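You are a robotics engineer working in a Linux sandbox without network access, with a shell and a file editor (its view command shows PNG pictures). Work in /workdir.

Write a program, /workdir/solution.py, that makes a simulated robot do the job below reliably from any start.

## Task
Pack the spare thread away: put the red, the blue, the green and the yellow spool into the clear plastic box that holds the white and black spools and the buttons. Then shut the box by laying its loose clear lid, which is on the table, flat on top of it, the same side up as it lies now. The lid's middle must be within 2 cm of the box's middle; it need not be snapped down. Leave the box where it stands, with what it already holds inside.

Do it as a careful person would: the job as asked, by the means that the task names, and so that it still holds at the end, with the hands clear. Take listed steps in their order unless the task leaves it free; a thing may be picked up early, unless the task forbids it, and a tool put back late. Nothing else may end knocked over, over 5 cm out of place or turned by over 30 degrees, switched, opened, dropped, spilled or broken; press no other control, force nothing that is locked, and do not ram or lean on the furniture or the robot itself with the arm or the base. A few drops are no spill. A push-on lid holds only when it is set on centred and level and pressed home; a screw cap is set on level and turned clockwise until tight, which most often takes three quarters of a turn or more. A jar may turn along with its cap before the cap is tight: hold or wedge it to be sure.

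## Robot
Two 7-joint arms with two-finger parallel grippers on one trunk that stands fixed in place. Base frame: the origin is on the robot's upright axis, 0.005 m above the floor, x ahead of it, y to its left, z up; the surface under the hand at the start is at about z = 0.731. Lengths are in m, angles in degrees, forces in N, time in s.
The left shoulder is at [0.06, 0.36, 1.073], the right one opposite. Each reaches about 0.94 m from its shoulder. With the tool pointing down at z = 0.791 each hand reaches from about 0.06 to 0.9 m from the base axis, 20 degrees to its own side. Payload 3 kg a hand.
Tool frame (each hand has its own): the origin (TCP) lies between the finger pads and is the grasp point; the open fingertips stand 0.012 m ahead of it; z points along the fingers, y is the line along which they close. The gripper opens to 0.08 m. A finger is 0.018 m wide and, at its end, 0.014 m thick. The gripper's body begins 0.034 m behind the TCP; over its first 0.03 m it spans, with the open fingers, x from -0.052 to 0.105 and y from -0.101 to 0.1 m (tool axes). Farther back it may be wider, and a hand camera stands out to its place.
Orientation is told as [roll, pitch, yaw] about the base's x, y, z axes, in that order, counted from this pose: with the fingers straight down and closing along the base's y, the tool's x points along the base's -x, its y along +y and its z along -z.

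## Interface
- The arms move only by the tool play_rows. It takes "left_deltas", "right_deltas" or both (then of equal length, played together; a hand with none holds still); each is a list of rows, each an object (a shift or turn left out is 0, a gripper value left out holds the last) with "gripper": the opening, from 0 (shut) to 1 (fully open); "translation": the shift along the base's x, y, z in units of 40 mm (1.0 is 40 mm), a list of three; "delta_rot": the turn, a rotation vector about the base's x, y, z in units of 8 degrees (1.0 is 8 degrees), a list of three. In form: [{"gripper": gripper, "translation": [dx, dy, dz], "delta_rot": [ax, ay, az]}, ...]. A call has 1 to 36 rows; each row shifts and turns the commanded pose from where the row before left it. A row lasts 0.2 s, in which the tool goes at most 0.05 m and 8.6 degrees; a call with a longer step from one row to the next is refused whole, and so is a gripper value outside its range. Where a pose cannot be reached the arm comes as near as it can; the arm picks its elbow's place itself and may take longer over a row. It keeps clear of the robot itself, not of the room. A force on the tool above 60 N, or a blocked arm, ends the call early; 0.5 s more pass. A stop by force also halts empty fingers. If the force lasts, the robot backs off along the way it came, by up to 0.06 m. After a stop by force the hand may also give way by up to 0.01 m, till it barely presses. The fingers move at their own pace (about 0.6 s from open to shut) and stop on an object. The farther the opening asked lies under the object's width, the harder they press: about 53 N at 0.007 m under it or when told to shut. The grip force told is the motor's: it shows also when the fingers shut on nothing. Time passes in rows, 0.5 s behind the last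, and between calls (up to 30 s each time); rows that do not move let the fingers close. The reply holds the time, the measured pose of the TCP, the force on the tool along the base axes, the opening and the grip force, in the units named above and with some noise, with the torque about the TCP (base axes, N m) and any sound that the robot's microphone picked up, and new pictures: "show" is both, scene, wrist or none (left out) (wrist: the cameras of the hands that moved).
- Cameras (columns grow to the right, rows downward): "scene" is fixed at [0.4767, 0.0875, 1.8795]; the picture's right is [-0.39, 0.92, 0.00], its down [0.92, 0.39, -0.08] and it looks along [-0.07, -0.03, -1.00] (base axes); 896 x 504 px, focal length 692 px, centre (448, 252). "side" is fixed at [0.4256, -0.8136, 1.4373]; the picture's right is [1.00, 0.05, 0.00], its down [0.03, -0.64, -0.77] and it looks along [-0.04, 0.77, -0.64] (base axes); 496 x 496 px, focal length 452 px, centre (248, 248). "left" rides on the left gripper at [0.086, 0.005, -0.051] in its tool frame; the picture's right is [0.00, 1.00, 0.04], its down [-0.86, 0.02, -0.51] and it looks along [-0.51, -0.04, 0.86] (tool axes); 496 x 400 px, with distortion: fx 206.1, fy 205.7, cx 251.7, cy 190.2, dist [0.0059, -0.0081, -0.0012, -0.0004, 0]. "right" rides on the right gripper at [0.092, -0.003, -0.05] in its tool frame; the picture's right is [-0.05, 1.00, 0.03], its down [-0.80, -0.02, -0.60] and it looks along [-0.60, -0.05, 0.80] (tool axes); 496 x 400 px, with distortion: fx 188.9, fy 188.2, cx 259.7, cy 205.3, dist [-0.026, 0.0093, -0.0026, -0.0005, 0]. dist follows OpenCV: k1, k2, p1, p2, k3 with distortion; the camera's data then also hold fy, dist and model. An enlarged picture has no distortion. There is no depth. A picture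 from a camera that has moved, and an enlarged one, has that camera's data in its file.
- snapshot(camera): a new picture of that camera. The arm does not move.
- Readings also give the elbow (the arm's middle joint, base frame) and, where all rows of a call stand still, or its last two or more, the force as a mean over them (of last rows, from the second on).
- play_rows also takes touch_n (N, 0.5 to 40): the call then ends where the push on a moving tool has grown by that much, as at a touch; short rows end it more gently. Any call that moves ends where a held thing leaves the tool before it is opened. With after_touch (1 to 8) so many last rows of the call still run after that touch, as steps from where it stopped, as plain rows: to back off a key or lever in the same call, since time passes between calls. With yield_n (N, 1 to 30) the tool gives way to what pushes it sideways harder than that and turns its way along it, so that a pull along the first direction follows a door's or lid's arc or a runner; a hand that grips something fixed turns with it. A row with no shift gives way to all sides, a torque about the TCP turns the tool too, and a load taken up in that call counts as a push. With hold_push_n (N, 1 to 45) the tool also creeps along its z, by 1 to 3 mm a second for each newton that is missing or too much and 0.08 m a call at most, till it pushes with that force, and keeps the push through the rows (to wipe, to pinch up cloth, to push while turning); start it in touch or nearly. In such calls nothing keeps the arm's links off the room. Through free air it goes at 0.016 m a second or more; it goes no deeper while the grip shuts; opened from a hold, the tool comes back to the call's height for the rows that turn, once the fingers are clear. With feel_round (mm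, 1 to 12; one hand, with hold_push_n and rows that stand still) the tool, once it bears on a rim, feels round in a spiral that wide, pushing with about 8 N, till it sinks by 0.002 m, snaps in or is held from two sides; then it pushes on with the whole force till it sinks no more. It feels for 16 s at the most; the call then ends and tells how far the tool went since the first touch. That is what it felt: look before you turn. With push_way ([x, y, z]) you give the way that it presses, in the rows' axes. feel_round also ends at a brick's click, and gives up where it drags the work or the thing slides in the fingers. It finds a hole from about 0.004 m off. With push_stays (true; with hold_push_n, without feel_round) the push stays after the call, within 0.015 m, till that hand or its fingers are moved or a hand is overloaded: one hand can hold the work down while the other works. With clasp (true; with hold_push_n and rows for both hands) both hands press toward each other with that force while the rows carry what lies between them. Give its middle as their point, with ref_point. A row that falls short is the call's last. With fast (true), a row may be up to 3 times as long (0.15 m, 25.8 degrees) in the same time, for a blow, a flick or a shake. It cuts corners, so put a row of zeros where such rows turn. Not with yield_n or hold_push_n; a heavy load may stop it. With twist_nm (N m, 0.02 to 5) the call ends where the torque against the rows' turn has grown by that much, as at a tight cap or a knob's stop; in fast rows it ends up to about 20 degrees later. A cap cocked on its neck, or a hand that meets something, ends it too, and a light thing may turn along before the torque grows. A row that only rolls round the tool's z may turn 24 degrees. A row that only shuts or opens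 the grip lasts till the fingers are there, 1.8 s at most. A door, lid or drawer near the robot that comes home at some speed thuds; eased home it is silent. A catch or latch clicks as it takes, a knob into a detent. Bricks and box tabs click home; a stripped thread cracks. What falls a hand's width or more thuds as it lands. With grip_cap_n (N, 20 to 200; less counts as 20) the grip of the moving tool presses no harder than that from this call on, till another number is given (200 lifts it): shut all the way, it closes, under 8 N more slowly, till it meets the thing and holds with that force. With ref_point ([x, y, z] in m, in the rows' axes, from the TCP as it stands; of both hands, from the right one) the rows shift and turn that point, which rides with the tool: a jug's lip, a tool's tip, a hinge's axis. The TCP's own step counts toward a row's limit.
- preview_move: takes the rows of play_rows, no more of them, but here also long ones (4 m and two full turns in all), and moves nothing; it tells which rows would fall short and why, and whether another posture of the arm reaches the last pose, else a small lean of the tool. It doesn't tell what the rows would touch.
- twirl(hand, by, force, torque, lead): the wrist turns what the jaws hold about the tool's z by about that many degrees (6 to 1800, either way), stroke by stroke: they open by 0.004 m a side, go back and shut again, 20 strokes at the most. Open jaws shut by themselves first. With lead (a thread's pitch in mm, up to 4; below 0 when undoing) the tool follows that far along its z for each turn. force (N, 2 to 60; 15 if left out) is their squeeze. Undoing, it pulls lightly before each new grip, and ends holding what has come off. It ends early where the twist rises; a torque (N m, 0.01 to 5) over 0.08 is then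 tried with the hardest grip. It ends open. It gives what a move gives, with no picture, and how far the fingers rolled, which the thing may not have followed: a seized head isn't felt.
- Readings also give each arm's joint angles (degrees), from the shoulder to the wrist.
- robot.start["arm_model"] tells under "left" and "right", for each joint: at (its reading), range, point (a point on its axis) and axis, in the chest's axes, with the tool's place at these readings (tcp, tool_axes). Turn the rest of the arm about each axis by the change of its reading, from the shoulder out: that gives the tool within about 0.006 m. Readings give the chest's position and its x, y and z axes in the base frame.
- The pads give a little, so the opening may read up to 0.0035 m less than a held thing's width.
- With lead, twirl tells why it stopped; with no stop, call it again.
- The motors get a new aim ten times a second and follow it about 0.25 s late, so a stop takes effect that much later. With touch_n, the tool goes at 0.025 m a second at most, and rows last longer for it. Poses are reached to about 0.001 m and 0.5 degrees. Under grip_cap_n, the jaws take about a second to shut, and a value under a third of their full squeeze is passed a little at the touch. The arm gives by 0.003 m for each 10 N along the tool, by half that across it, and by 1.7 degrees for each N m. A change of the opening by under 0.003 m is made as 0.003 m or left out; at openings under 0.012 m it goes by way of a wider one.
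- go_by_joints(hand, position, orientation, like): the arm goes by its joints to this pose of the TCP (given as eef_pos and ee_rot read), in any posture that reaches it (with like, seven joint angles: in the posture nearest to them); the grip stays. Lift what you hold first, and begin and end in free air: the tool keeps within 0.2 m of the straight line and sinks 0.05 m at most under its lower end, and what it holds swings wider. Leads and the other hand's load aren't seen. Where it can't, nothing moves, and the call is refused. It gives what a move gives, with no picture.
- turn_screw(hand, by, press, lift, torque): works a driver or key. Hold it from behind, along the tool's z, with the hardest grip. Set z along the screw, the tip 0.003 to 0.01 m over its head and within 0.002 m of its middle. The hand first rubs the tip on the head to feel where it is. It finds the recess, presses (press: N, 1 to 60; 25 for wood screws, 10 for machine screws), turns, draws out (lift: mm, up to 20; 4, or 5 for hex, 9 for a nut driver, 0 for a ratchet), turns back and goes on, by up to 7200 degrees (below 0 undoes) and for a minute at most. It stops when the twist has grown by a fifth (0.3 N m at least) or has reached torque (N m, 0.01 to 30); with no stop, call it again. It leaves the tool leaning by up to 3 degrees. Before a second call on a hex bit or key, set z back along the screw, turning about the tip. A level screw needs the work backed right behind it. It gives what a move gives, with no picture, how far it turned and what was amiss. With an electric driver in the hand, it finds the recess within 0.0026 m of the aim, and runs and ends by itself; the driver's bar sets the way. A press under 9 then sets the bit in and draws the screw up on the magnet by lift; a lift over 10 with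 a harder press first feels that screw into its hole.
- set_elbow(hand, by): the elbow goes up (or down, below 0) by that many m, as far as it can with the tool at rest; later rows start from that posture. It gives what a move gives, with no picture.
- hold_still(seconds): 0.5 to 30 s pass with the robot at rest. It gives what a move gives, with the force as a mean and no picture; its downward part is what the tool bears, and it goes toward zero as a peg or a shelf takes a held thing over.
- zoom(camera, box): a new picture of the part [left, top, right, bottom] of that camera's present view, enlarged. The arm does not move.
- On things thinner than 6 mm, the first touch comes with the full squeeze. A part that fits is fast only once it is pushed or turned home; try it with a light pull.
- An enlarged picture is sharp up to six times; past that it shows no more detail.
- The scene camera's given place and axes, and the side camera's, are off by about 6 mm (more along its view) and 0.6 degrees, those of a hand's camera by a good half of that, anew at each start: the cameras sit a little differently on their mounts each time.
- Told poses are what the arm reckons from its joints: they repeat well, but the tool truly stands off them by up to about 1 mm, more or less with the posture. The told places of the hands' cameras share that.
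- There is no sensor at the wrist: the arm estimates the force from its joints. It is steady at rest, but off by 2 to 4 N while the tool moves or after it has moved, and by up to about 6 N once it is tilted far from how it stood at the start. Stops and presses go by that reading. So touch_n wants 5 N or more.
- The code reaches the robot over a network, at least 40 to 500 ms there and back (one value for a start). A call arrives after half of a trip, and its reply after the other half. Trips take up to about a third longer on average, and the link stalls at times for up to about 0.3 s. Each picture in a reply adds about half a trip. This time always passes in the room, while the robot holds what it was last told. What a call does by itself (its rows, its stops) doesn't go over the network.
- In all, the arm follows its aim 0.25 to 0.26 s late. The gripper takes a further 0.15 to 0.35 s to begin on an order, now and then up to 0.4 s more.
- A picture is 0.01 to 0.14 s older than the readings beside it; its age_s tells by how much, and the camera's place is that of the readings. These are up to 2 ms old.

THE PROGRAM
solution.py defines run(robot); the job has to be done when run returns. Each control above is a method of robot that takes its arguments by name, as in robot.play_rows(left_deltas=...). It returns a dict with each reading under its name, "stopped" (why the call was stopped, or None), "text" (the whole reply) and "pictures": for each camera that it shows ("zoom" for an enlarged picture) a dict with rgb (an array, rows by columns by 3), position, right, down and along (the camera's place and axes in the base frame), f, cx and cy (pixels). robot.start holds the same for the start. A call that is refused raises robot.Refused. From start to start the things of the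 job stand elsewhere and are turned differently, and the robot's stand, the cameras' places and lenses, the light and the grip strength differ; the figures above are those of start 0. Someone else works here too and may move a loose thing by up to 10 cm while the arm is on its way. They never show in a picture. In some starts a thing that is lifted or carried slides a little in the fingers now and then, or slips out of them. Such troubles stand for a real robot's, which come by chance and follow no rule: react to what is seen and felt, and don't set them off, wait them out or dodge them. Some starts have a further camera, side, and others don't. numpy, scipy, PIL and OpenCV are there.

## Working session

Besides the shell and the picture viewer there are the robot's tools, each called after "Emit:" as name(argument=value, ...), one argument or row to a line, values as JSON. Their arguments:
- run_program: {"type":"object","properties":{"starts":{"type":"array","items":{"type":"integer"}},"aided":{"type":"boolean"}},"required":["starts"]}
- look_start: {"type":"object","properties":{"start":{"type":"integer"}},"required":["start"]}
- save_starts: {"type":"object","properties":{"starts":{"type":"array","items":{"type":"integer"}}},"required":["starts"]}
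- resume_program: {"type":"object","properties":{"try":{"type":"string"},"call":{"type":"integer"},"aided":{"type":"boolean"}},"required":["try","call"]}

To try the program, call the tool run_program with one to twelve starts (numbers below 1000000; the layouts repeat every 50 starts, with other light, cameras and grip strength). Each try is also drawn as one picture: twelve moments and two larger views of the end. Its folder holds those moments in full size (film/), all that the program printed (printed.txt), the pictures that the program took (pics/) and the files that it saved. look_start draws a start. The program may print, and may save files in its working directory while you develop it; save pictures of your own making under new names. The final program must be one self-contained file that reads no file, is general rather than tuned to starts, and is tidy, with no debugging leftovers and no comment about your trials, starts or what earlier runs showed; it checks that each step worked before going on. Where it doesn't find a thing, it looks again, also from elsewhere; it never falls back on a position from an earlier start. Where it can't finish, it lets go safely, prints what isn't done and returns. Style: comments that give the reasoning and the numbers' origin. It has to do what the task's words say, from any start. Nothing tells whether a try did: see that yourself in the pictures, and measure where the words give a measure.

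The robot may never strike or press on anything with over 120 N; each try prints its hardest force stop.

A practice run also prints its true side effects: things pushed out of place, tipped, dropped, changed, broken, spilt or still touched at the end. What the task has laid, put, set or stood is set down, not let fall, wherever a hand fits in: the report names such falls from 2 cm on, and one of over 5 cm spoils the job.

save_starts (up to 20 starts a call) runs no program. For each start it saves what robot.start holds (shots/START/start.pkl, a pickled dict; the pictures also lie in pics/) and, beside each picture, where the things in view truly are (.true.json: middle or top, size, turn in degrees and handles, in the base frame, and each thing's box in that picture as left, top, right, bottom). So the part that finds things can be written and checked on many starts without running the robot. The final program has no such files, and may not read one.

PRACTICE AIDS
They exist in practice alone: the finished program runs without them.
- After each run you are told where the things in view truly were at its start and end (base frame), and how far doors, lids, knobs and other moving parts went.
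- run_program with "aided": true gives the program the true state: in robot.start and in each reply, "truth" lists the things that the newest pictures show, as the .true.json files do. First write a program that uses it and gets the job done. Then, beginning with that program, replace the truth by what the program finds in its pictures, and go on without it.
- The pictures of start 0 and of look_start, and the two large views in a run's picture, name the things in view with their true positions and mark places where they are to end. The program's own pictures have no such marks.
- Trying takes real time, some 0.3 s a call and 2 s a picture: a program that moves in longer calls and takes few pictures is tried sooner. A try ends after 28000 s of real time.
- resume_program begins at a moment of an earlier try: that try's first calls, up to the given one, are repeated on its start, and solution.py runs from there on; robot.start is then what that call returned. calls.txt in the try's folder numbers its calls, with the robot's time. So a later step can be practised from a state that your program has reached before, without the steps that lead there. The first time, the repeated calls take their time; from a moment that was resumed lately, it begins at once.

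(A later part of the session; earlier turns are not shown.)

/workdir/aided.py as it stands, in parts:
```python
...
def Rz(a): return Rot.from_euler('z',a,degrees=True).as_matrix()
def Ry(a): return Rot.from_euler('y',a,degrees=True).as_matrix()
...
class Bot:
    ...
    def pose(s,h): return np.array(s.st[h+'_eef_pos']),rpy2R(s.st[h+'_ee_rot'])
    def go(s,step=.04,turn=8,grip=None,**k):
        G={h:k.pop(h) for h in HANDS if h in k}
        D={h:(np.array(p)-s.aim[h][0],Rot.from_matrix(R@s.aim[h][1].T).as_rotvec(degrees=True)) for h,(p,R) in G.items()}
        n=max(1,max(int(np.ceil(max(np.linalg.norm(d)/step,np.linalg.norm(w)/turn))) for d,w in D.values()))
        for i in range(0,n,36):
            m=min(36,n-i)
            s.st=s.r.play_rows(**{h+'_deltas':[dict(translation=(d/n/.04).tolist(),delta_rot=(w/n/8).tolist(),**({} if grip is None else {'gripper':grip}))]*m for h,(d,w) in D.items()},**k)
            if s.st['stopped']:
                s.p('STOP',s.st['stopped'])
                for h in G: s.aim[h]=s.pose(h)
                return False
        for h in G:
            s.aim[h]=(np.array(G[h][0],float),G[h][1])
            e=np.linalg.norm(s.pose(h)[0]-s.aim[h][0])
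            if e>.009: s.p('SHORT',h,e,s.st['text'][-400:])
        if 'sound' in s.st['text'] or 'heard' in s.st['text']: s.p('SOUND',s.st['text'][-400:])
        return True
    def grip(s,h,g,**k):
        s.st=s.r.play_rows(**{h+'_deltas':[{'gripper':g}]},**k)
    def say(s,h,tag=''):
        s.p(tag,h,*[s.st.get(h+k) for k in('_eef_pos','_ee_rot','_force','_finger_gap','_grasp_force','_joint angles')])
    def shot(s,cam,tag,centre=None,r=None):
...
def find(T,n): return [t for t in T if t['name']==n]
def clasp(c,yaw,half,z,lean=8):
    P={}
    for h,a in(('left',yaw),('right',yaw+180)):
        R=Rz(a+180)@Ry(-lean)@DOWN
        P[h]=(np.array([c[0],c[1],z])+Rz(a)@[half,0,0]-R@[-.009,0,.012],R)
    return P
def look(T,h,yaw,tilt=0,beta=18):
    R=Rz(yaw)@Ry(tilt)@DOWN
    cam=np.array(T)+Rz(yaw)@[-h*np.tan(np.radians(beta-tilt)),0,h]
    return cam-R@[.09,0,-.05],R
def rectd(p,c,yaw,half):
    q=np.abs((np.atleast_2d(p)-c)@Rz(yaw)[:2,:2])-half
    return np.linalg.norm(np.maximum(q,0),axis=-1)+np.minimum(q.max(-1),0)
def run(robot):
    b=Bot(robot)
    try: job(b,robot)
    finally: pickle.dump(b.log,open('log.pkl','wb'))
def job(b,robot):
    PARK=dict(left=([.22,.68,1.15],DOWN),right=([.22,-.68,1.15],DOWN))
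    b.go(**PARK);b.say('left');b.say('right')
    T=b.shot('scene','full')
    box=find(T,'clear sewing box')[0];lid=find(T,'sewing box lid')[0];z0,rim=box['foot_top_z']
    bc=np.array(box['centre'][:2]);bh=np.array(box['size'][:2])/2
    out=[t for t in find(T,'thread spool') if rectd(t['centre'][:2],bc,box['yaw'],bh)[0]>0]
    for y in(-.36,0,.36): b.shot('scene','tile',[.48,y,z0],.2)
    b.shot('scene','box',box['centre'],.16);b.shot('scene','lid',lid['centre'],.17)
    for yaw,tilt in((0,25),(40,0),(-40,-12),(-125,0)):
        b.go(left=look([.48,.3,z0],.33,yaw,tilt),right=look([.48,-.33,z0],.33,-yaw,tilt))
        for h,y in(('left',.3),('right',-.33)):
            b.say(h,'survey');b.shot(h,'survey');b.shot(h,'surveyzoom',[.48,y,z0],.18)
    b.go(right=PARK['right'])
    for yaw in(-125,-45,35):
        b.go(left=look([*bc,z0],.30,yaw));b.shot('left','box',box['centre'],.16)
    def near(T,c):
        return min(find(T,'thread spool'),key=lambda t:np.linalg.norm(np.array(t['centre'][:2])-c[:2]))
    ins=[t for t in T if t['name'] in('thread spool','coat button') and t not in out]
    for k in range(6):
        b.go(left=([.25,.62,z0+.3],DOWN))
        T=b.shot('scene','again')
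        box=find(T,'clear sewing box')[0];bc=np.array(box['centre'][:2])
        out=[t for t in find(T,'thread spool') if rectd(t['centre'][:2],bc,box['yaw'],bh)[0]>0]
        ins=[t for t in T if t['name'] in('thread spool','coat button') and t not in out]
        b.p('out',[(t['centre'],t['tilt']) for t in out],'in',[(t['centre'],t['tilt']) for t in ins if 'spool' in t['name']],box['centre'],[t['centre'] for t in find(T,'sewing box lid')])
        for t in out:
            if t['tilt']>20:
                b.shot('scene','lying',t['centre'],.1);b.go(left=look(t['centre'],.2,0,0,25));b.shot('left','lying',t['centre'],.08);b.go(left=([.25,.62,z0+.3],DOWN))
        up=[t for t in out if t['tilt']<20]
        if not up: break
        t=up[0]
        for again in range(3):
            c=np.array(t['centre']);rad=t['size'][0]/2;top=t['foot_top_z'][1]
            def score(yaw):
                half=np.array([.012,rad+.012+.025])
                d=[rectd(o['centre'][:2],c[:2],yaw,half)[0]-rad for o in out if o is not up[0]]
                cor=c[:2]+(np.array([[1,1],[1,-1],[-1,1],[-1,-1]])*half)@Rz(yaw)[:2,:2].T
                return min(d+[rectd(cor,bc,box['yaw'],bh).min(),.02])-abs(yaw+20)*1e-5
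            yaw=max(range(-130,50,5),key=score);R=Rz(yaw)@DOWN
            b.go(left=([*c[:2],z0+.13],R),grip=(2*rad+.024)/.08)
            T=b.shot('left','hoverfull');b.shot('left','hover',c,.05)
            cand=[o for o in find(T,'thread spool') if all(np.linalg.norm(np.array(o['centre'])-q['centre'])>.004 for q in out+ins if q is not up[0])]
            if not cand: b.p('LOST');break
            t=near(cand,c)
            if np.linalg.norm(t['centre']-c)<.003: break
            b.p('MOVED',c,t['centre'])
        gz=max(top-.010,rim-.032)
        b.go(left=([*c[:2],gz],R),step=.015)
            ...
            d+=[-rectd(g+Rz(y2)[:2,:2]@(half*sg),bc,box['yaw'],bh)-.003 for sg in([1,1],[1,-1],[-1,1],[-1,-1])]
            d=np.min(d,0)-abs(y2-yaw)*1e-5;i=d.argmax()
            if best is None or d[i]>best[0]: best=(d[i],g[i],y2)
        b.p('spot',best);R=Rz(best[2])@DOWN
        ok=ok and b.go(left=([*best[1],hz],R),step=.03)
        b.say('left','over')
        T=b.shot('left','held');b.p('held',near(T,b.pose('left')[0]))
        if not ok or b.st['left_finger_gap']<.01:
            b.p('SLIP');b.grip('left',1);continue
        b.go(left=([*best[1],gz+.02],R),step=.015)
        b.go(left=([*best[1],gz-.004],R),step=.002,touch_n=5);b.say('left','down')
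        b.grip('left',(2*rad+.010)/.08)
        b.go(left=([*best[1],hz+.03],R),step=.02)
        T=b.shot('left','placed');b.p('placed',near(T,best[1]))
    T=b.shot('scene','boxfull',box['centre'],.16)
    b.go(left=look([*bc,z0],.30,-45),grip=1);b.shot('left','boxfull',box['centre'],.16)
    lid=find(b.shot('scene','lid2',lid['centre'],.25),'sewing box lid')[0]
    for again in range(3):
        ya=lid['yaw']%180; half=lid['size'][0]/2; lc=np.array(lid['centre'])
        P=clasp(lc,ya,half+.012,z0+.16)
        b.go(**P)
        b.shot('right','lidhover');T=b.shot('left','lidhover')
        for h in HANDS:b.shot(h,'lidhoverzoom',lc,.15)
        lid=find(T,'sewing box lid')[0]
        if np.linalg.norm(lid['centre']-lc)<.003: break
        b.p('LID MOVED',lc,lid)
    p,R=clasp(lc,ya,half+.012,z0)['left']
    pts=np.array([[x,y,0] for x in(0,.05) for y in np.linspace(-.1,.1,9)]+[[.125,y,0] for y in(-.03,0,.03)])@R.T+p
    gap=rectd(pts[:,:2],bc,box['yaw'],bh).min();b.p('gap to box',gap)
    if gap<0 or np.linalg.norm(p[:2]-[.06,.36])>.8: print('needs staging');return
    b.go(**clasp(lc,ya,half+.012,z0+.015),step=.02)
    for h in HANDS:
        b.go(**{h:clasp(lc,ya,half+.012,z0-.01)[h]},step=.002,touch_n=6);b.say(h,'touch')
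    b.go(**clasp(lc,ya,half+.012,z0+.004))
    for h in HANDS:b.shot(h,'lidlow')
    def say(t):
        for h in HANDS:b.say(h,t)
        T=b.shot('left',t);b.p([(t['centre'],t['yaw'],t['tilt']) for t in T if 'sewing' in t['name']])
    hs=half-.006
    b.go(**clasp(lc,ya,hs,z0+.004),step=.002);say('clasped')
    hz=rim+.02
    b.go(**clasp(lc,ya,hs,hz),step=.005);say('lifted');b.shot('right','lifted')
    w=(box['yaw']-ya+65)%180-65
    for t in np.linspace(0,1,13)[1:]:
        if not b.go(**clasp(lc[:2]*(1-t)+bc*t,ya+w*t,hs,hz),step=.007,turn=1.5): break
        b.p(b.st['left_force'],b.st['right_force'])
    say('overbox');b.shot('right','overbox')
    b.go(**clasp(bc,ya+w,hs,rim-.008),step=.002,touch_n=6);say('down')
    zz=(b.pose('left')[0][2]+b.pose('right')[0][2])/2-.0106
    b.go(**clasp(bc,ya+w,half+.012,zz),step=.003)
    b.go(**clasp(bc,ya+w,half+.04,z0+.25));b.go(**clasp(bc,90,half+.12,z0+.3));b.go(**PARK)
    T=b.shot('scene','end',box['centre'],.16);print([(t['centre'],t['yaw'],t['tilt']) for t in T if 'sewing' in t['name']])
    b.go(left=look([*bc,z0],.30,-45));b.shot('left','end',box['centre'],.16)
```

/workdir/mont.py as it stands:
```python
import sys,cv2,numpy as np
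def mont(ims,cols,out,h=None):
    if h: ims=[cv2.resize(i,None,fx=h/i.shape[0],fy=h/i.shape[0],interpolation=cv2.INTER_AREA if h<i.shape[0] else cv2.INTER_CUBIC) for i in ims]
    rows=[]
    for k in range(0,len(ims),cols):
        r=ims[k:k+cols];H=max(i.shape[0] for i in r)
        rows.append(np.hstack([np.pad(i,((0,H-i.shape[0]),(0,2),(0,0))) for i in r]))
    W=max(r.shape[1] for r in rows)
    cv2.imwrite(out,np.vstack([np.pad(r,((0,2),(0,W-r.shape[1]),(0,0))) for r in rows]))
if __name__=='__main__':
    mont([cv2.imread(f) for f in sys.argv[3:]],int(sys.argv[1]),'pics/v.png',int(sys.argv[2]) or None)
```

```bash
cd /workdir; f(){ grep -v survey $1 | sed -e "s/'name': 'thread spool', //; s/'size': [^]]*\], //; s/'foot_top_z.*//" | cut -c1-$2; }; f runs/007_start2/log.txt 170 | sed -n '/gap to box/,$p' | head -30; echo; f runs/007_start8/log.txt 230 | head -42; echo; f runs/007_start3/log.txt 150 | grep -e placed -e held -e down -e spot -e MOVED -e SLIP
```

```text
187.5 gap to box 0.0817257158527376
195.9 STOP stopped in row 10 (left hand): the force on the tool changed by as much as was asked; the commanded pose now lies on the row's line, as far along as the tool g
195.9 touch left [0.3611, -0.2352, 0.8251] [0.0, -7.9, -96.0] [0.5, -0.4, 0.2] 0.08 0.0 [91.2, 42.8, -30.9, 102.9, 40.8, 38.5, -59.6]
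198.4 STOP stopped in row 8 (right hand): the force on the tool changed by as much as was asked; the commanded pose now lies on the row's line, as far along as the tool g
198.4 touch right [0.3303, -0.5207, 0.8261] [0.0, -8.0, 84.2] [-2.6, 1.1, -0.3] 0.08 0.1 [38.3, -78.2, -98.7, 161.0, -86.8, 72.8, -67.3]
203.5 SHORT right 0.012596751237152622 0.06, -0.41, 0.0]
right_finger_gap: 0.08
right_grasp_force: 0.1
right_joint angles: [38.7, -78.0, -98.8, 161.3, -86.8, 72.6, -66.6]
right_elbow: [-0.1319, -0.6191, 1.1261]
left joints allow a turn about the tool's z of: [200.0, -190.0]
right joints allow a turn about the tool's z of: [180.0, 0.0]
chest position: [-0.0002, 0.0, 1.0731]
chest axes: [[1.0, 0.0, 0.0], [0.0, 1.0, 0.0], [0.0, 0.0, 1.0]]
203.5 clasped left [0.3595, -0.2521, 0.8268] [0.0, -7.9, -96.0] [0.2, -2.5, -0.5] 0.08 0.1 [90.8, 44.4, -30.5, 99.5, 39.9, 40.0, -57.7]
203.5 clasped right [0.3314, -0.5164, 0.8261] [0.1, -8.0, 84.2] [-2.8, 0.2, -1.7] 0.08 0.1 [38.7, -78.0, -98.8, 161.3, -86.8, 72.6, -66.6]
203.5 [([0.474, 0.057, 0.852], -178.0, 0), ([0.346, -0.384, 0.817], -96.0, 0)]
205.2 SHORT left 0.09253157099748299  [-0.1319, -0.6191, 1.1261]
right hand out of reach, approached as far as the arm can: row 1 (row 1: the arm would meet the robot's body; short by 0.005 m and 0.0 degrees)
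left joints allow a turn about the tool's z of: [200.0, -190.0]
right joints allow a turn about the tool's z of: [180.0, 0.0]
chest position: [-0.0002, 0.0, 1.0731]
chest axes: [[1.0, 0.0, 0.0], [0.0, 1.0, 0.0], [0.0, 0.0, 1.0]]
205.2 SHORT right 0.09832666872739103  [-0.1319, -0.6191, 1.1261]
right hand out of reach, approached as far as the arm can: row 1 (row 1: the arm would meet the robot's body; short by 0.005 m and 0.0 degrees)
left joints allow a turn about the tool's z of: [200.0, -190.0]
right joints allow a turn about the tool's z of: [180.0, 0.0]
chest position: [-0.0002, 0.0, 1.0731]
chest axes: [[1.0, 0.0, 0.0], [0.0, 1.0, 0.0], [0.0, 0.0, 1.0]]
205.2 lifted left [0.3595, -0.2518, 0.8311] [0.0, -7.9, -96.0] [-0.3, -3.2, -0.1] 0.08 0.0 [91.0, 43.9, -30.7, 99.6, 39.6, 40.3, -57.5]

4.8  left [0.2196, 0.6793, 1.1506] [0.0, 0.2, 0.1] [-0.7, -1.2, 0.1] 0.08 0.0 [-20.1, -45.3, -33.1, 140.3, -23.3, 81.0, -40.7]
4.8  right [0.2209, -0.6789, 1.1508] [-0.1, 0.0, 0.0] [-0.6, 0.0, 0.5] 0.08 0.1 [-20.5, -45.2, -32.7, 140.4, -23.0, 80.6, -41.0]
39.2 out [([0.46, 0.266, 0.748], 0), ([0.542, 0.268, 0.748], 0), ([0.529, 0.325, 0.748], 0), ([0.503, 0.217, 0.748], 0)] in [] [0.429, -0.068, 0.761] [[0.381, -0.358, 0.729]]
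44.6 at [0.46, 0.266, 0.748] [0.46  0.266 0.748]
46.8 gripped left [0.4595, 0.2669, 0.7663] [0.0, 0.2, -20.1] [0.6, -0.6, 1.2] 0.0227 23.4 [113.1, -56.3, -114.6, 143.8, -86.1, 49.5, 47.7]
48.4 spot (np.float64(0.04895), array([ 0.42292285, -0.06773867]), -75)
51.5 over left [0.4226, -0.0671, 0.8584] [-0.1, 0.2, -74.9] [-0.9, 0.4, 0.9] 0.0227 23.5 [160.2, -62.2, -104.4, 119.4, -70.6, 65.3, 16.7]
51.5 held {'centre': [0.423, -0.068, 0.841], 'yaw': -32.0, 'tilt': 0, 
53.2 SHORT left 0.02568950097006627 t_force: [0.1, -0.4, -0.4]
right_ft_torque: [0.06, 0.18, 0.07]
right_finger_gap: 0.08
right_grasp_force: 0.0
right_joint angles: [-17.3, -46.2, -34.9, 139.5, -24.7, 82.2, -39.4]
right_elbow: [-0.127, -0.3508, 1.3409]
left joints allow a turn about the tool's z of: [220.0, -100.0]
chest position: [-0.0006, -0.0004, 1.073]
chest axes: [[1.0, 0.0, 0.0007], [0.0, 1.0, 0.0002], [-0.0007, -0.0002, 1.0]]
56.6 STOP stopped in row 13 (left hand): the force on the tool changed by as much as was asked; the commanded pose now lies on the row's line, as far along as the tool got
56.6 down left [0.4226, -0.067, 0.766] [-0.1, 0.1, -74.9] [-0.6, 0.4, 3.4] 0.0217 25.6 [163.7, -72.7, -111.9, 116.4, -83.0, 63.2, 20.2]
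59.8 placed {'centre': [0.426, -0.075, 0.74], 'yaw': 21.0, 'tilt': 91, 
64.4 out [([0.542, 0.268, 0.748], 0), ([0.529, 0.325, 0.748], 0), ([0.503, 0.217, 0.748], 0)] in [([0.426, -0.075, 0.74], 91)] [0.429, -0.064, 0.761] [[0.381, -0.358, 0.729]]
69.8 at [0.542, 0.268, 0.748] [0.542 0.268 0.748]
72.2 gripped left [0.542, 0.2679, 0.7653] [0.3, 0.4, -80.0] [0.9, -0.6, 1.6] 0.0225 24.1 [115.0, -72.9, -109.8, 129.7, -89.3, 64.3, -18.3]
73.8 spot (np.float64(0.02828955869603729), array([ 0.47652035, -0.05715773]), 5)
76.8 over left [0.4762, -0.0577, 0.8574] [0.0, -0.1, 4.8] [0.9, -0.2, 1.3] 0.0222 23.5 [159.5, -65.6, -104.6, 113.2, -72.0, 68.1, 90.7]
76.8 held {'centre': [0.477, -0.058, 0.84], 'yaw': 107.0, 'tilt': 0, 
81.2 STOP stopped in row 10 (left hand): the force on the tool changed by as much as was asked; the commanded pose now lies on the row's line, as far along as the tool got
81.2 down left [0.4761, -0.0576, 0.7715] [-0.1, 0.0, 4.7] [0.0, -0.6, 3.0] 0.0222 23.1 [163.8, -71.0, -113.6, 110.7, -78.8, 61.9, 92.5]
84.2 placed {'centre': [0.479, -0.062, 0.754], 'yaw': 108.0, 'tilt': 10, 
89.4 out [([0.529, 0.325, 0.748], 0), ([0.503, 0.217, 0.748], 0)] in [([0.426, -0.075, 0.74], 91), ([0.479, -0.062, 0.754], 10)] [0.429, -0.064, 0.761] [[0.381, -0.358, 0.729]]
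96.1 at [0.529, 0.325, 0.748] [0.529 0.325 0.748]
98.5 gripped left [0.5287, 0.3247, 0.7652] [0.2, 0.4, -19.6] [-0.5, -1.4, 2.1] 0.0225 24.9 [108.3, -66.4, -112.3, 133.3, -86.2, 58.6, 36.2]
100.0 spot (np.float64(0.027857245232207707), array([ 0.37528064, -0.0695884 ]), -5)
104.2 over left [0.3757, -0.0703, 0.858] [0.2, 0.2, -4.7] [-1.7, 1.0, 0.6] 0.0215 25.5 [160.3, -61.2, -102.9, 124.7, -71.3, 64.3, 92.6]
104.2 held {'centre': [0.376, -0.07, 0.841], 'yaw': 13.0, 'tilt': 0, 
108.9 STOP stopped in row 12 (left hand): the force on the tool changed by as much as was asked; the commanded pose now lies on the row's line, as far along as the tool got
108.9 down left [0.3752, -0.0705, 0.7691] [0.2, 0.3, -4.8] [-0.7, 0.7, 1.4] 0.0215 25.3 [163.7, -73.0, -110.4, 121.6, -84.9, 64.3, 96.3]
111.7 placed {'centre': [0.377, -0.07, 0.752], 'yaw': 13.0, 'tilt': 0, 
115.0 SHORT left 0.26214440676848316 right_force: [0.8, 0.6, -1.2]
right_ft_torque: [0.03, 0.13, 0.02]
right_finger_gap: 0.08
right_grasp_force: 0.1

53.6 spot (np.float64(0.05585000000000001), array([0.40034111, 0.03233421]), -85)
56.6 held {'centre': [0.4, 0.032, 0.953], 'yaw': -149.0, 'tilt': 0, 
61.5 down left [0.4002, 0.0326, 0.8965] [-0.1, 0.1, -85.0] [1.0, -0.3, 1.2] 0.0246 23.6 [148.8, -17.2, -107.2, 141.4, -28.1, 36.9, -21.1]
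64.8 placed {'centre': [0.4, 0.032, 0.855], 'yaw': -149.0, 'tilt': 0, 
78.7 spot (np.float64(0.03621419187535603), array([0.46356547, 0.02247883]), -10)
82.5 held {'centre': [0.462, 0.022, 0.952], 'yaw': 161.0, 'tilt': 0, 
87.3 down left [0.4629, 0.0213, 0.8783] [0.0, -0.1, -10.1] [1.6, 0.1, 0.5] 0.0267 24.2 [150.2, -40.6, -109.8, 128.4, -53.2, 49.8, 65.5]
90.8 placed {'centre': [0.462, 0.016, 0.857], 'yaw': 161.0, 'tilt': 9, 
106.5 spot (np.float64(0.026000000000000016), array([0.34941385, 0.04967086]), -20)
110.6 held {'centre': [0.348, 0.051, 0.952], 'yaw': -47.0, 'tilt': 0, 
116.5 down left [0.3495, 0.0496, 0.877] [0.1, 0.1, -20.0] [1.2, -0.7, 1.8] 0.0257 23.5 [83.7, 1.2, -36.4, 151.8, 1.4, 27.4, 26.0]
119.8 placed {'centre': [0.349, 0.05, 0.855], 'yaw': -47.0, 'tilt': 0, 
136.0 spot (np.float64(0.018600000000000002), array([ 3.56720320e-01, -8.46958304e-05]), -110)
139.2 held {'centre': [0.357, -0.001, 0.952], 'yaw': -64.0, 'tilt': 0, 
142.7 down left [0.3561, -0.0053, 0.9078] [0.6, -0.4, -110.1] [-0.4, 1.1, 7.2] 0.027 24.1 [143.5, -49.1, -92.7, 138.2, -62.0, 58.7, -17.2]
146.4 placed {'centre': [0.357, -0.004, 0.913], 'yaw': -62.0, 'tilt': 0, 
210.4 down left [0.2849, 0.0484, 0.9108] [0.0, -7.7, -9.5] [-0.8, 1.5, 0.8] 0.0794 0.1 [84.6, -13.9, -33.1, 160.9, -28.1, 27.9, 67.1]
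210.4 down right [0.5477, 0.0052, 0.9149] [-0.1, -7.5, 170.6] [1.0, 0.8, -4.0] 0.0799 0.1 [159.1, -47.3, -114.1, 106.6, -41.9, 63.3, -108.9]
```

```bash
cd /workdir; cat > showlog.py <<'E'
import sys,pickle
from mont import *
L=pickle.load(open(sys.argv[1]+'/log.pkl','rb'))
if len(sys.argv)==2: print(' '.join(f"{i}:{l['cam'][0]}-{l['tag']}" for i,l in enumerate(L)))
else: mont([L[int(i)]['pic']['rgb'][...,::-1] for i in sys.argv[4:]],int(sys.argv[2]),'pics/v.png',int(sys.argv[3]) or None)
E
python3 showlog.py runs/007_start3; python3 showlog.py runs/007_start3 4 360 0 6 7 9 22 26 27 28 29 30 52 53
```

```text
0:s-full 1:s-tile 2:s-tile 3:s-tile 4:s-box 5:s-lid 6:l-survey 7:l-surveyzoom 8:r-survey 9:r-surveyzoom 10:l-survey 11:l-surveyzoom 12:r-survey 13:r-surveyzoom 14:l-survey 15:l-surveyzoom 16:r-survey 17:r-surveyzoom 18:l-survey 19:l-surveyzoom 20:r-survey 21:r-surveyzoom 22:l-box 23:l-box 24:l-box 25:s-again 26:l-hoverfull 27:l-hover 28:l-at 29:l-held 30:l-placed 31:s-again 32:l-hoverfull 33:l-hover 34:l-at 35:l-held 36:l-placed 37:s-again 38:l-hoverfull 39:l-hover 40:l-at 41:l-held 42:l-placed 43:s-again 44:l-hoverfull 45:l-hover 46:l-at 47:l-held 48:l-placed 49:s-again 50:s-boxfull 51:l-boxfull 52:s-lid2 53:r-lidhover 54:l-lidhover 55:l-lidhoverzoom 56:r-lidhoverzoom 57:l-lidlow 58:r-lidlow 59:l-clasped 60:l-lifted 61:r-lifted 62:l-overbox 63:r-overbox 64:l-down 65:s-end 66:l-end
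```

View /workdir/pics/v.png

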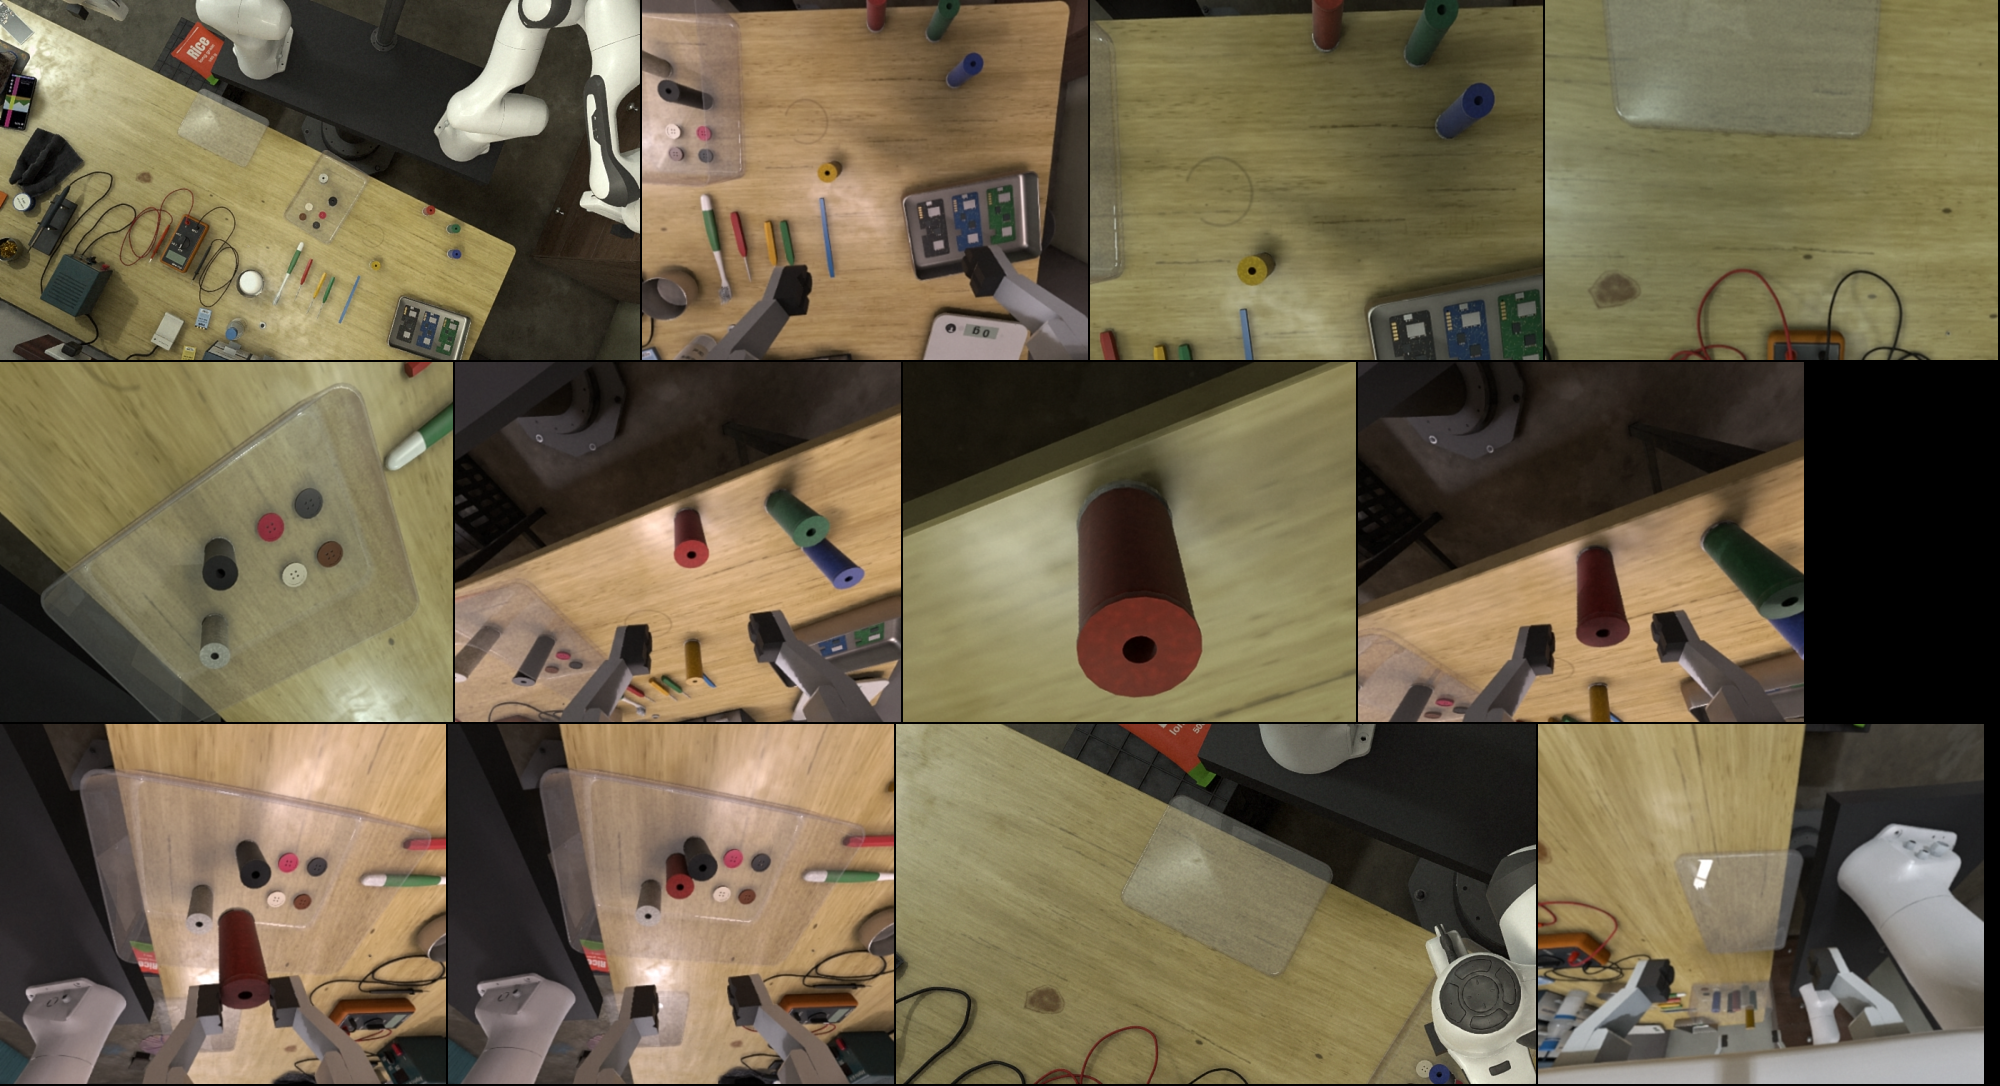

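```bash
cd /workdir; mkdir -p src; cat > src/a_geom.py <<'E'
import cv2
import numpy as np
from scipy import ndimage
from scipy.optimize import least_squares, minimize
from scipy.spatial.transform import Rotation

HANDS = ("left", "right")
DOWN = np.diag([-1.0, 1.0, -1.0])  # tool axes at roll = pitch = yaw = 0


# ---------------------------------------------------------------- geometry

def turn(axis, degrees):
    return Rotation.from_euler(axis, degrees, degrees=True).as_matrix()


def turn2(degrees):
    c, s = np.cos(np.radians(degrees)), np.sin(np.radians(degrees))
    return np.array([[c, -s], [s, c]])


def tool_axes(yaw, pitch=0.0):
    """Fingers down, the camera on the side opposite to `yaw`; a pitch below 0 leans the hand that way."""
    return turn("z", yaw) @ turn("y", pitch) @ DOWN


def at_height(xy, z):
    xy = np.asarray(xy, float)[..., :2]
    return np.concatenate([xy, np.full(xy.shape[:-1] + (1,), z)], -1)


def ring(n):
    a = np.arange(n) * 2 * np.pi / n
    return np.c_[np.cos(a), np.sin(a)]


def length(v):
    return np.linalg.norm(v, axis=-1)


class Grid:
    """A level patch of the room as a picture: rows run along x, columns along y."""

    def __init__(self, centre, half, cell):
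        self.cell = cell
        n = np.round(np.broadcast_to(half, 2) / cell).astype(int)
        self.origin = np.asarray(centre, float)[:2] - n * cell
        self.xy = self.origin + cell * np.moveaxis(np.indices(2 * n + 1), 0, -1)

    def read(self, image, xy):
        index = (np.asarray(xy) - self.origin) / self.cell
        return ndimage.map_coordinates(image, np.moveaxis(index, -1, 0), order=1, output=np.float32)


class View:
    """An undistorted picture. `mount` is the camera's mounting error (turn, shift), which all
    pictures of that camera share and which the calibration changes in place."""

    def __init__(self, picture, mount):
        self.rgb = picture["rgb"].astype(np.float32)
        self.focal, self.centre = picture["f"], np.array([picture["cx"], picture["cy"]]) - 0.5
        self.told_axes = np.array([picture["right"], picture["down"], picture["along"]]).T
        self.told_place = np.array(picture["position"])
        self.mount = mount

    @property
    def axes(self):
        return self.told_axes @ cv2.Rodrigues(self.mount[:3])[0]

    @property
    def place(self):
        return self.told_place + self.told_axes @ self.mount[3:]

    def pixel(self, points):
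        q = (points - self.place) @ self.axes
        return q[..., :2] / np.maximum(q[..., 2:], 1e-3) * self.focal + self.centre

    def on_plane(self, pixels, z):
        ray = at_height((pixels - self.centre) / self.focal, 1.0) @ self.axes.T
        return self.place[:2] + ray[..., :2] * (z - self.place[2]) / ray[..., 2:]

    def shows(self, pixels):
        return np.all((pixels >= 1) & (pixels <= np.array(self.rgb.shape[1::-1]) - 2), -1)

    def from_above(self, grid, z):
        """The picture laid on the plane at height z, and the mask of what it covers."""
        pixels = self.pixel(at_height(grid.xy, z)).astype(np.float32)
        blur = 0.4 * grid.cell * self.focal / (self.place[2] - z)  # against aliasing
        rgb = cv2.GaussianBlur(self.rgb, (0, 0), blur) if blur > 0.5 else self.rgb
        return cv2.remap(rgb, pixels, None, cv2.INTER_LINEAR, borderMode=cv2.BORDER_REPLICATE), self.shows(pixels)


def smooth(image, sigma):
    return cv2.GaussianBlur(image.astype(np.float32), (0, 0), sigma)

E
cat > src/b_calib.py <<'E'

# ------------------------------------------------------------- calibration

def grain(view, grid, z):
    """The fine pattern of the plane, free of light and shade; clipped so that clutter doesn't outweigh wood."""
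    rgb, covered = view.from_above(grid, z)
    grey = np.log(rgb.mean(-1) + 10)
    return np.clip(smooth(grey, 1) - smooth(grey, 4), -0.04, 0.04) * covered, covered, rgb


def rough_table_height(scene, hand, centre):
    """The height at which two cameras see the same pattern, allowing 3 cm for their mounting errors."""
    inner, outer = Grid(centre, 0.21, 0.003), Grid(centre, 0.24, 0.003)
    heights = hand.place[2] - np.arange(0.16, 0.62, 0.005)
    likeness = [cv2.matchTemplate(grain(scene, outer, z)[0], grain(hand, inner, z)[0], cv2.TM_CCORR_NORMED).max()
                for z in heights]
    return heights[np.argmax(likeness)], max(likeness)


def tie_points(a, b, centre, z, slack):
    """Pixels of two views that show the same bit of bare wood, sought `slack` mm around."""
    grid, r = Grid(centre, 0.26, 0.001), 22
    (grain_a, has_a, rgb), (grain_b, has_b, _) = grain(a, grid, z), grain(b, grid, z)
    if (has_a & has_b).mean() < 0.03:
        return np.zeros((0, 2)), np.zeros((0, 2))
    usable = ndimage.minimum_filter(has_a & has_b, 2 * r + 1)
    usable &= cv2.blur(is_wood(rgb, wood_tint(rgb[has_a & has_b])).astype(np.float32), (2 * r + 1,) * 2) > 0.99
    pairs, far = [], r + slack
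    for i in range(far, len(usable) - far, r):
        for j in range(far, len(usable) - far, r):
            if not usable[i, j]:
                continue
            match = cv2.matchTemplate(grain_b[i - far:i + far + 1, j - far:j + far + 1],
                                      grain_a[i - r:i + r + 1, j - r:j + r + 1], cv2.TM_CCOEFF_NORMED)
            u, v = np.unravel_index(match.argmax(), match.shape)
            if match[u, v] > 0.45 and 0 < u < 2 * slack and 0 < v < 2 * slack:
                shift = np.array([u + vertex(*match[u - 1:u + 2, v]), v + vertex(*match[u, v - 1:v + 2])]) - slack
                pairs.append((grid.xy[i, j], grid.xy[i, j] + shift * grid.cell))
    pairs = at_height(np.reshape(pairs, (-1, 2, 2)), z)
    return a.pixel(pairs[:, 0]), b.pixel(pairs[:, 1])


def vertex(before, peak, after):
    """Where a parabola through three samples peaks, counted from the middle one."""
    return 0.5 * (before - after) / np.minimum(before - 2 * peak + after, -1e-9)


def calibrate(pairs, mounts, z):
    """Adjust the mounts and the table's height till all pairs (view, view, place) agree on the wood.

    The hand cameras look from several known poses, which ties everything to the arms' own frame.
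    Gives the height and, for each pair, the number of ties that agree within a millimetre."""
    names = list(mounts)
    # Stated mounting errors: 0.6 degrees and 6 mm (more along the view), a good half of that on the hands.
    spread = np.concatenate([np.array([0.01, 0.01, 0.01, 0.006, 0.006, 0.012]) * (0.6 if n in HANDS else 1)
                             for n in names])
    x = np.concatenate([mounts[n] for n in names] + [[z]])

    def gaps(x):
        for k, name in enumerate(names):
            mounts[name][:] = x[6 * k:6 * k + 6]
        return [a.on_plane(pa, x[-1]) - b.on_plane(pb, x[-1]) for (a, b, _), (pa, pb) in zip(pairs, ties)]

    for slack, scales in ((36, (0.01, 0.003, 0.001)), (5, (0.001, 0.0006))):
        ties = [tie_points(a, b, centre, x[-1], slack) for a, b, centre in pairs]
        for scale in scales:
            # False matches lose their weight step by step. The ties of one picture share the arm's
            # error of up to a millimetre, so each counts as if it were good to only 2 mm.
            weight = 1 / np.sqrt(1 + (length(np.concatenate(gaps(x))) / scale) ** 2)[:, None] / 0.002
            x = least_squares(lambda x: np.r_[(np.concatenate(gaps(x)) * weight).ravel(), x[:-1] / spread],
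                              x, x_scale=0.01, max_nfev=6).x
        agreeing = [int((length(g) < 0.001).sum()) for g in gaps(x)]
    return x[-1], agreeing

E
cat > src/c_colour.py <<'E'

# ------------------------------------------------------------------ colour

def tint(rgb):
    """Colour without brightness: (red against green, yellow against blue) of the logarithms."""
    r, g, b = np.moveaxis(np.log(rgb + 8), -1, 0)
    return np.stack([(r - g) / np.sqrt(2), (r + g - 2 * b) / np.sqrt(6)], -1)


def wood_tint(pixels):
    """The commonest tint among the brighter half of the pixels: the table top, not the floor."""
    pixels = pixels.reshape(-1, 3)[::7]
    tints = tint(pixels[pixels.mean(-1) >= np.median(pixels.mean(-1))])
    middle = np.median(tints, 0)
    for _ in range(3):
        away = length(tints - middle)
        middle = np.median(tints[away <= np.percentile(away, 60)], 0)
    return middle


def is_wood(rgb, wood):
    rgb = smooth(rgb, 1.2)
    alike = length(tint(rgb) - wood) < max(0.06, 0.22 * length(wood))
    grey = rgb.mean(-1)
    return alike & (grey > 0.5 * np.median(grey[alike])) if alike.any() else alike

E
cat > lib.py <<'E'
import glob,pickle,time,sys
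src=''.join(open(f).read() for f in sorted(glob.glob('/workdir/src/*.py')))
open('/tmp/sol.py','w').write(src)
exec(compile(src,'/tmp/sol.py','exec'))
from mont import mont
np.set_printoptions(precision=4,suppress=True,linewidth=170)
def load(d):
    L=pickle.load(open(d+'/log.pkl','rb'))
    mounts={c:np.zeros(6) for c in('scene','left','right')}
    for l in L:
        p=l['pic']
        if 'dist' in p:
            K=np.array([[p['f'],0,p['cx']-.5],[0,p['fy'],p['cy']-.5],[0,0,1]]);K2=K.copy();K2[1,1]=p['f']
            p['rgb']=cv2.undistort(p['rgb'],K,np.array(p['dist']),None,K2)
        l['v']=View(p,mounts[l['cam']])
    return L,mounts
def tr(l,n): return [t for t in l['truth'] if t['name']==n]
E
cat > t_cal.py <<'E'
from lib import *
for d in sys.argv[1:]:
  for tag,ref in(('survey','tile'),('surveyzoom','tile')):
    L,m=load(d);z0=tr(L[0],'clear sewing box')[0]['foot_top_z'][0]
    t=time.time()
    z,q=rough_table_height(L[0]['v'],L[6]['v'],[.48,.3]);t1=time.time()-t
    pairs=[(l['v'],s['v'],[.48,.3 if l['cam']=='left' else -.33]) for l in L if l['tag']==tag for s in (L[2:4] if l['cam']=='left' else L[1:3])]
    z2,n=calibrate(pairs,m,z)
    print(d,tag,z0,round(z,3),q,round(z2,4),n,round(t1,1),round(time.time()-t,1))
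    for c in m: print('  ',c,np.degrees(m[c][:3]).round(2),(m[c][3:]*1000).round(1))
E
python3 t_cal.py runs/007_start*
```

```text
runs/007_start2 survey 0.812 0.813 0.59577805 0.8129 [18, 84, 79, 81, 23, 71, 41, 18, 56, 54, 66, 72, 61, 73, 98, 79] 0.6 4.6
   scene [ 0.38 -0.07 -0.12] [ 1.2 -1.3  3. ]
   left [ 0.06 -0.12 -0.36] [ 4.8 -0.3 -3.1]
   right [-0.12 -0.16 -0.41] [1.4 3.9 0.2]
runs/007_start2 surveyzoom 0.812 0.813 0.59577805 0.8128 [42, 91, 81, 63, 24, 74, 49, 6, 58, 77, 52, 50, 56, 72, 83, 51] 0.7 3.8
   scene [ 0.33  0.02 -0.14] [-0.7 -2.3  3.3]
   left [-0.01 -0.05 -0.32] [ 4.2 -0.7 -3. ]
   right [-0.08 -0.13 -0.43] [1.2 4.3 0.8]
runs/007_start3 survey 0.822 0.82 0.6523832 0.8221 [78, 126, 103, 76, 17, 101, 49, 22, 51, 76, 104, 54, 81, 104, 113, 75] 0.6 3.7
   scene [-0.59 -0.19 -0.71] [-4.5  1.4 -4.3]
   left [ 0.12 -0.05  0.17] [ 1.2 -0.9 -1.1]
   right [-0.33 -0.14  0.05] [ 0.9 -1.5 -1.9]
runs/007_start3 surveyzoom 0.822 0.82 0.6523832 0.822 [85, 135, 76, 65, 12, 92, 44, 19, 23, 38, 67, 44, 69, 105, 60, 57] 0.6 3.4
   scene [-0.63 -0.24 -0.71] [-3.2  0.3 -4.1]
   left [ 0.08 -0.05  0.16] [ 1.2 -0.9 -1. ]
   right [-0.33 -0.16  0.04] [ 1.  -1.3 -1.9]
runs/007_start8 survey 0.725 0.728 0.60143846 0.726 [76, 119, 11, 49, 12, 87, 10, 12, 48, 59, 93, 45, 75, 121, 83, 53] 0.6 3.6
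   scene [-0.07 -0.31 -0.69] [-3.1 -1.  -0.8]
   left [0.22 0.05 0.44] [-1.2  2.8 -0.2]
   right [-0.06  0.19  0.06] [ 0.9 -0.5  4.6]
runs/007_start8 surveyzoom 0.725 0.728 0.60143846 0.726 [57, 115, 16, 45, 9, 9, 12, 0, 46, 54, 10, 0, 42, 104, 64, 42] 0.6 3.3
   scene [-0.04 -0.3  -0.69] [-3.1 -0.3 -1. ]
   left [0.19 0.05 0.41] [-1.   2.8 -0.2]
   right [-0.04  0.08 -0.  ] [1.4 0.  4.2]
```

```bash
cd /workdir; grep -h survey runs/007_start8/log.txt runs/007_start2/log.txt | sed 's/\] \[[^]]*\] 0.0[0-9]* [0-9.]* /] /'
```

```text
9.9 survey left [0.5805, 0.3004, 0.9737] [-0.1, 25.1, -0.1] [5.8, 16.7, -0.2, 108.4, 2.5, 79.8, 4.5]
9.9 survey right [0.5807, -0.3297, 0.974] [-0.1, 25.0, -0.2] [4.6, 16.3, -1.9, 109.0, 1.6, 79.7, 2.2]
13.0 survey left [0.4679, 0.2894, 1.0063] [0.0, 0.4, 40.0] [6.8, -18.0, 2.9, 148.3, 1.6, 50.0, 48.6]
13.0 survey right [0.4663, -0.3194, 1.0074] [-0.2, 0.1, -40.0] [4.7, -19.2, 1.0, 149.3, 0.4, 50.1, 45.4]
17.0 survey left [0.41, 0.3596, 1.0263] [-0.1, -11.8, -39.8] [17.8, -40.4, -22.3, 163.4, -9.1, 46.1, -34.7]
17.0 survey right [0.4098, -0.3891, 1.027] [0.1, -11.8, 39.8] [15.6, -40.5, -25.2, 162.6, -10.5, 47.1, -38.5]
20.6 survey left [0.4907, 0.3147, 1.0065] [-0.1, 0.2, -125.2] [44.9, -18.7, -38.4, 144.8, -15.1, 51.0, -107.6]
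20.6 survey right [0.4909, -0.344, 1.0063] [0.2, 0.2, 125.0] [43.5, -19.8, -41.0, 145.0, -16.8, 51.5, -110.1]
13.3 survey left [0.5805, 0.3012, 1.0601] [0.2, 25.1, 0.4] [17.1, 12.4, -12.6, 101.8, 4.4, 91.2, 3.6]
13.3 survey right [0.5801, -0.3304, 1.0589] [0.2, 25.0, 0.0] [19.9, 12.2, -18.7, 102.5, 4.3, 90.9, -0.2]
18.7 survey left [0.4675, 0.2899, 1.0933] [-0.2, 0.1, 40.2] [18.6, -24.7, -8.2, 140.5, -3.5, 64.0, 52.9]
18.7 survey right [0.4661, -0.3189, 1.0923] [0.1, 0.2, -39.9] [21.1, -26.2, -14.1, 141.3, -6.5, 64.3, 51.2]
24.2 survey left [0.4101, 0.3603, 1.1131] [-0.1, -11.9, -40.1] [29.2, -49.4, -28.5, 153.2, -16.7, 63.0, -25.8]
24.2 survey right [0.4093, -0.3896, 1.1111] [0.0, -12.1, 40.2] [31.3, -52.2, -34.3, 152.8, -21.8, 64.8, -26.2]
29.8 survey left [0.4901, 0.3148, 1.0933] [0.0, 0.1, -125.1] [60.3, -32.4, -47.9, 136.2, -25.4, 68.9, -98.2]
29.8 survey right [0.4897, -0.3438, 1.0918] [0.3, 0.2, 124.9] [64.0, -38.1, -53.4, 136.1, -31.6, 72.0, -96.7]
```

```bash
cd /workdir; python3 - <<'E'
s=open('aided.py').read()
s=s.replace("""    def grip(s,h""","""    def fly(s,**G):
        for h,(p,R) in G.items():
            sg=1 if h=='left' else -1
            rpy=Rot.from_matrix(R@DOWN).as_euler('xyz',degrees=True)
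            az=np.degrees(np.arctan2(p[1]-sg*.36,p[0]-.06))
            like=[-sg*az,10,0,130,0,45,(sg*(rpy[2]-az)+225)%360-225]
            s.st=s.r.go_by_joints(hand=h,position=list(map(float,p)),orientation=rpy.tolist(),like=list(map(float,like)))
            s.aim[h]=(np.array(p,float),R);s.say(h,'fly')
            if s.st['stopped']: raise RuntimeError(s.st['stopped'])
    def grip(s,h""")
s=s.replace("if e>.009: s.p('SHORT',h,e,s.st['text'][-400:])","""if e>.009: s.p('LAG',h,e)
        if 'out of reach' in s.st['text']: raise RuntimeError([l for l in s.st['text'].split('\\n') if 'reach' in l])""")
s=s.replace("s.st['text'][-400:])","[l for l in s.st['text'].split('\\n') if 'sound' in l or 'heard' in l])")
s=s.replace("    finally: pickle","    except (RuntimeError,robot.Refused) as e: print('ABORT',e)\n    finally: pickle")
s=s.replace("((0,25),(40,0),(-40,-12),(-125,0))","((0,25),(50,0),(-60,20),(-125,0))")
s=s.replace("b.go(left=look([.48,.3,z0]","b.fly(left=look([.48,.3,z0]").replace(";b.shot(h,'surveyzoom',[.48,y,z0],.18)","")
s=s.replace("""    b.go(right=PARK['right'])
""","""    for yaw in(0,90):
        b.fly(right=look(lid['centre'],.28,yaw,20));b.shot('right','lid',lid['centre'],.16)
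    b.fly(right=PARK['right'])
""")
s=s.replace("""    for yaw in(-125,-45,35):
        b.go(left=look([*bc,z0],.30,yaw));""","""    for yaw in(-125,-45,35):
        b.fly(left=look([*bc,z0],.30,yaw));""")
s=s.replace("b.go(left=([.25,.62,z0+.3],DOWN))","b.fly(left=PARK['left'])")
s=s.replace("            b.go(left=([*c[:2],z0+.13],R),grip","            b.fly(left=([max(c[0],.42),c[1],z0+.22],R))\n            b.go(left=([*c[:2],z0+.13],R),grip")
s=s.replace("        ins=[t for t in T if t['name'] in('thread spool','coat button') and t not in out]\n        b.p(","""        T2=b.shot('scene','contents',box['centre'],.13)
        ins=[t for t in T+T2 if t['name'] in('thread spool','coat button') and t not in out]
        b.p(""")
s=s.replace("b.go(left=([*best[1],hz+.03],R),step=.02)","b.go(left=([*best[1],gz+.035],R),step=.008);b.go(left=([*best[1],hz+.06],R),step=.03)")
s=s.replace("""    b.go(left=look([*bc,z0],.30,-45),grip=1);b.shot('left','boxfull',box['centre'],.16)
""","""    b.grip('left',1)
    def stage_cost(lc,ya,half):
        P=clasp(lc,ya,half+.012,z0);p,R=P['left']
        pts=np.array([[x,y,0] for x in(0,.05) for y in np.linspace(-.1,.1,9)]+[[.125,y,0] for y in(-.03,0,.03)])@R.T+p
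        gap=rectd(pts[:,:2],bc,box['yaw'],bh).min()
        return max(0,.012-gap)+max(0,np.linalg.norm(p[:2]-[.06,.36])-.78)+max(0,.36-np.linalg.norm(P['right'][0][:2]-[.06,-.36]))
    lc=np.array(lid['centre']);ya=lid['yaw']%180
    _,dx,dy,da=min((stage_cost(lc+[dx,dy,0],ya+da,lid['size'][0]/2)*20+np.hypot(dx,dy)+abs(da)*.002,dx,dy,da) for dx in np.arange(0,.081,.01) for dy in np.arange(-.1,.151,.01) for da in(-20,-10,0,10,20))
    if np.hypot(dx,dy)>.005 or da:
        p=lc+[.02,0,0];R=Rz(ya-90)@Ry(12)@DOWN
        b.fly(right=([max(p[0],.42),p[1],z0+.2],R));b.go(right=([*p[:2],z0+.035],R))
        b.go(right=([*p[:2],z0+.01],R),step=.002,touch_n=6);b.say('right','onlid')
        q=b.pose('right')[0]+[dx,dy,0]+Rz(da)@[.02,0,0]-[.02,0,0]
        b.go(right=b.aim['right'],hold_push_n=8,push_way=[0,0,-1])
        b.go(right=(q,Rz(da)@R),step=.005,turn=2,hold_push_n=8,push_way=[0,0,-1]);b.say('right','dragged')
        b.go(right=(q+[0,0,.15],Rz(da)@R));b.fly(right=PARK['right'])
        l2=find(b.shot('scene','lid2',lid['centre'],.25),'sewing box lid')[0]
        print('drag',np.round([dx,dy,da],3),np.round(l2['centre']-lc,3),l2['yaw']-lid['yaw'])
""")
s=s.replace("        b.go(**P)\n","        H=clasp([max(lc[0],.40),lc[1]],ya,half+.04,z0+.2);b.fly(right=H['right']);b.fly(left=H['left']);b.go(**P)\n")
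s=s.replace("clasp(lc[:2]*(1-t)+bc*t,ya+w*t,hs,hz)","clasp(lc[:2]*(1-t)+bc*t+[max(0,.45-lc[0])*np.sin(np.pi*t**.6),0],ya+w*t,hs,hz)")
s=s.replace("b.go(**clasp(bc,90,half+.12,z0+.3));b.go(**PARK)","b.fly(right=PARK['right']);b.fly(left=PARK['left'])")
s=s.replace("b.go(left=look([*bc,z0],.30,-45))","b.fly(left=look([*bc,z0],.30,-45))")
s=s.replace("b.go(left=look(t['centre'],.2,0,0,25))","b.fly(left=look(t['centre'],.25,0,15,25))")
open('aided.py','w').write(s)
E
cp aided.py solution.py
```

```text
(no output)
```

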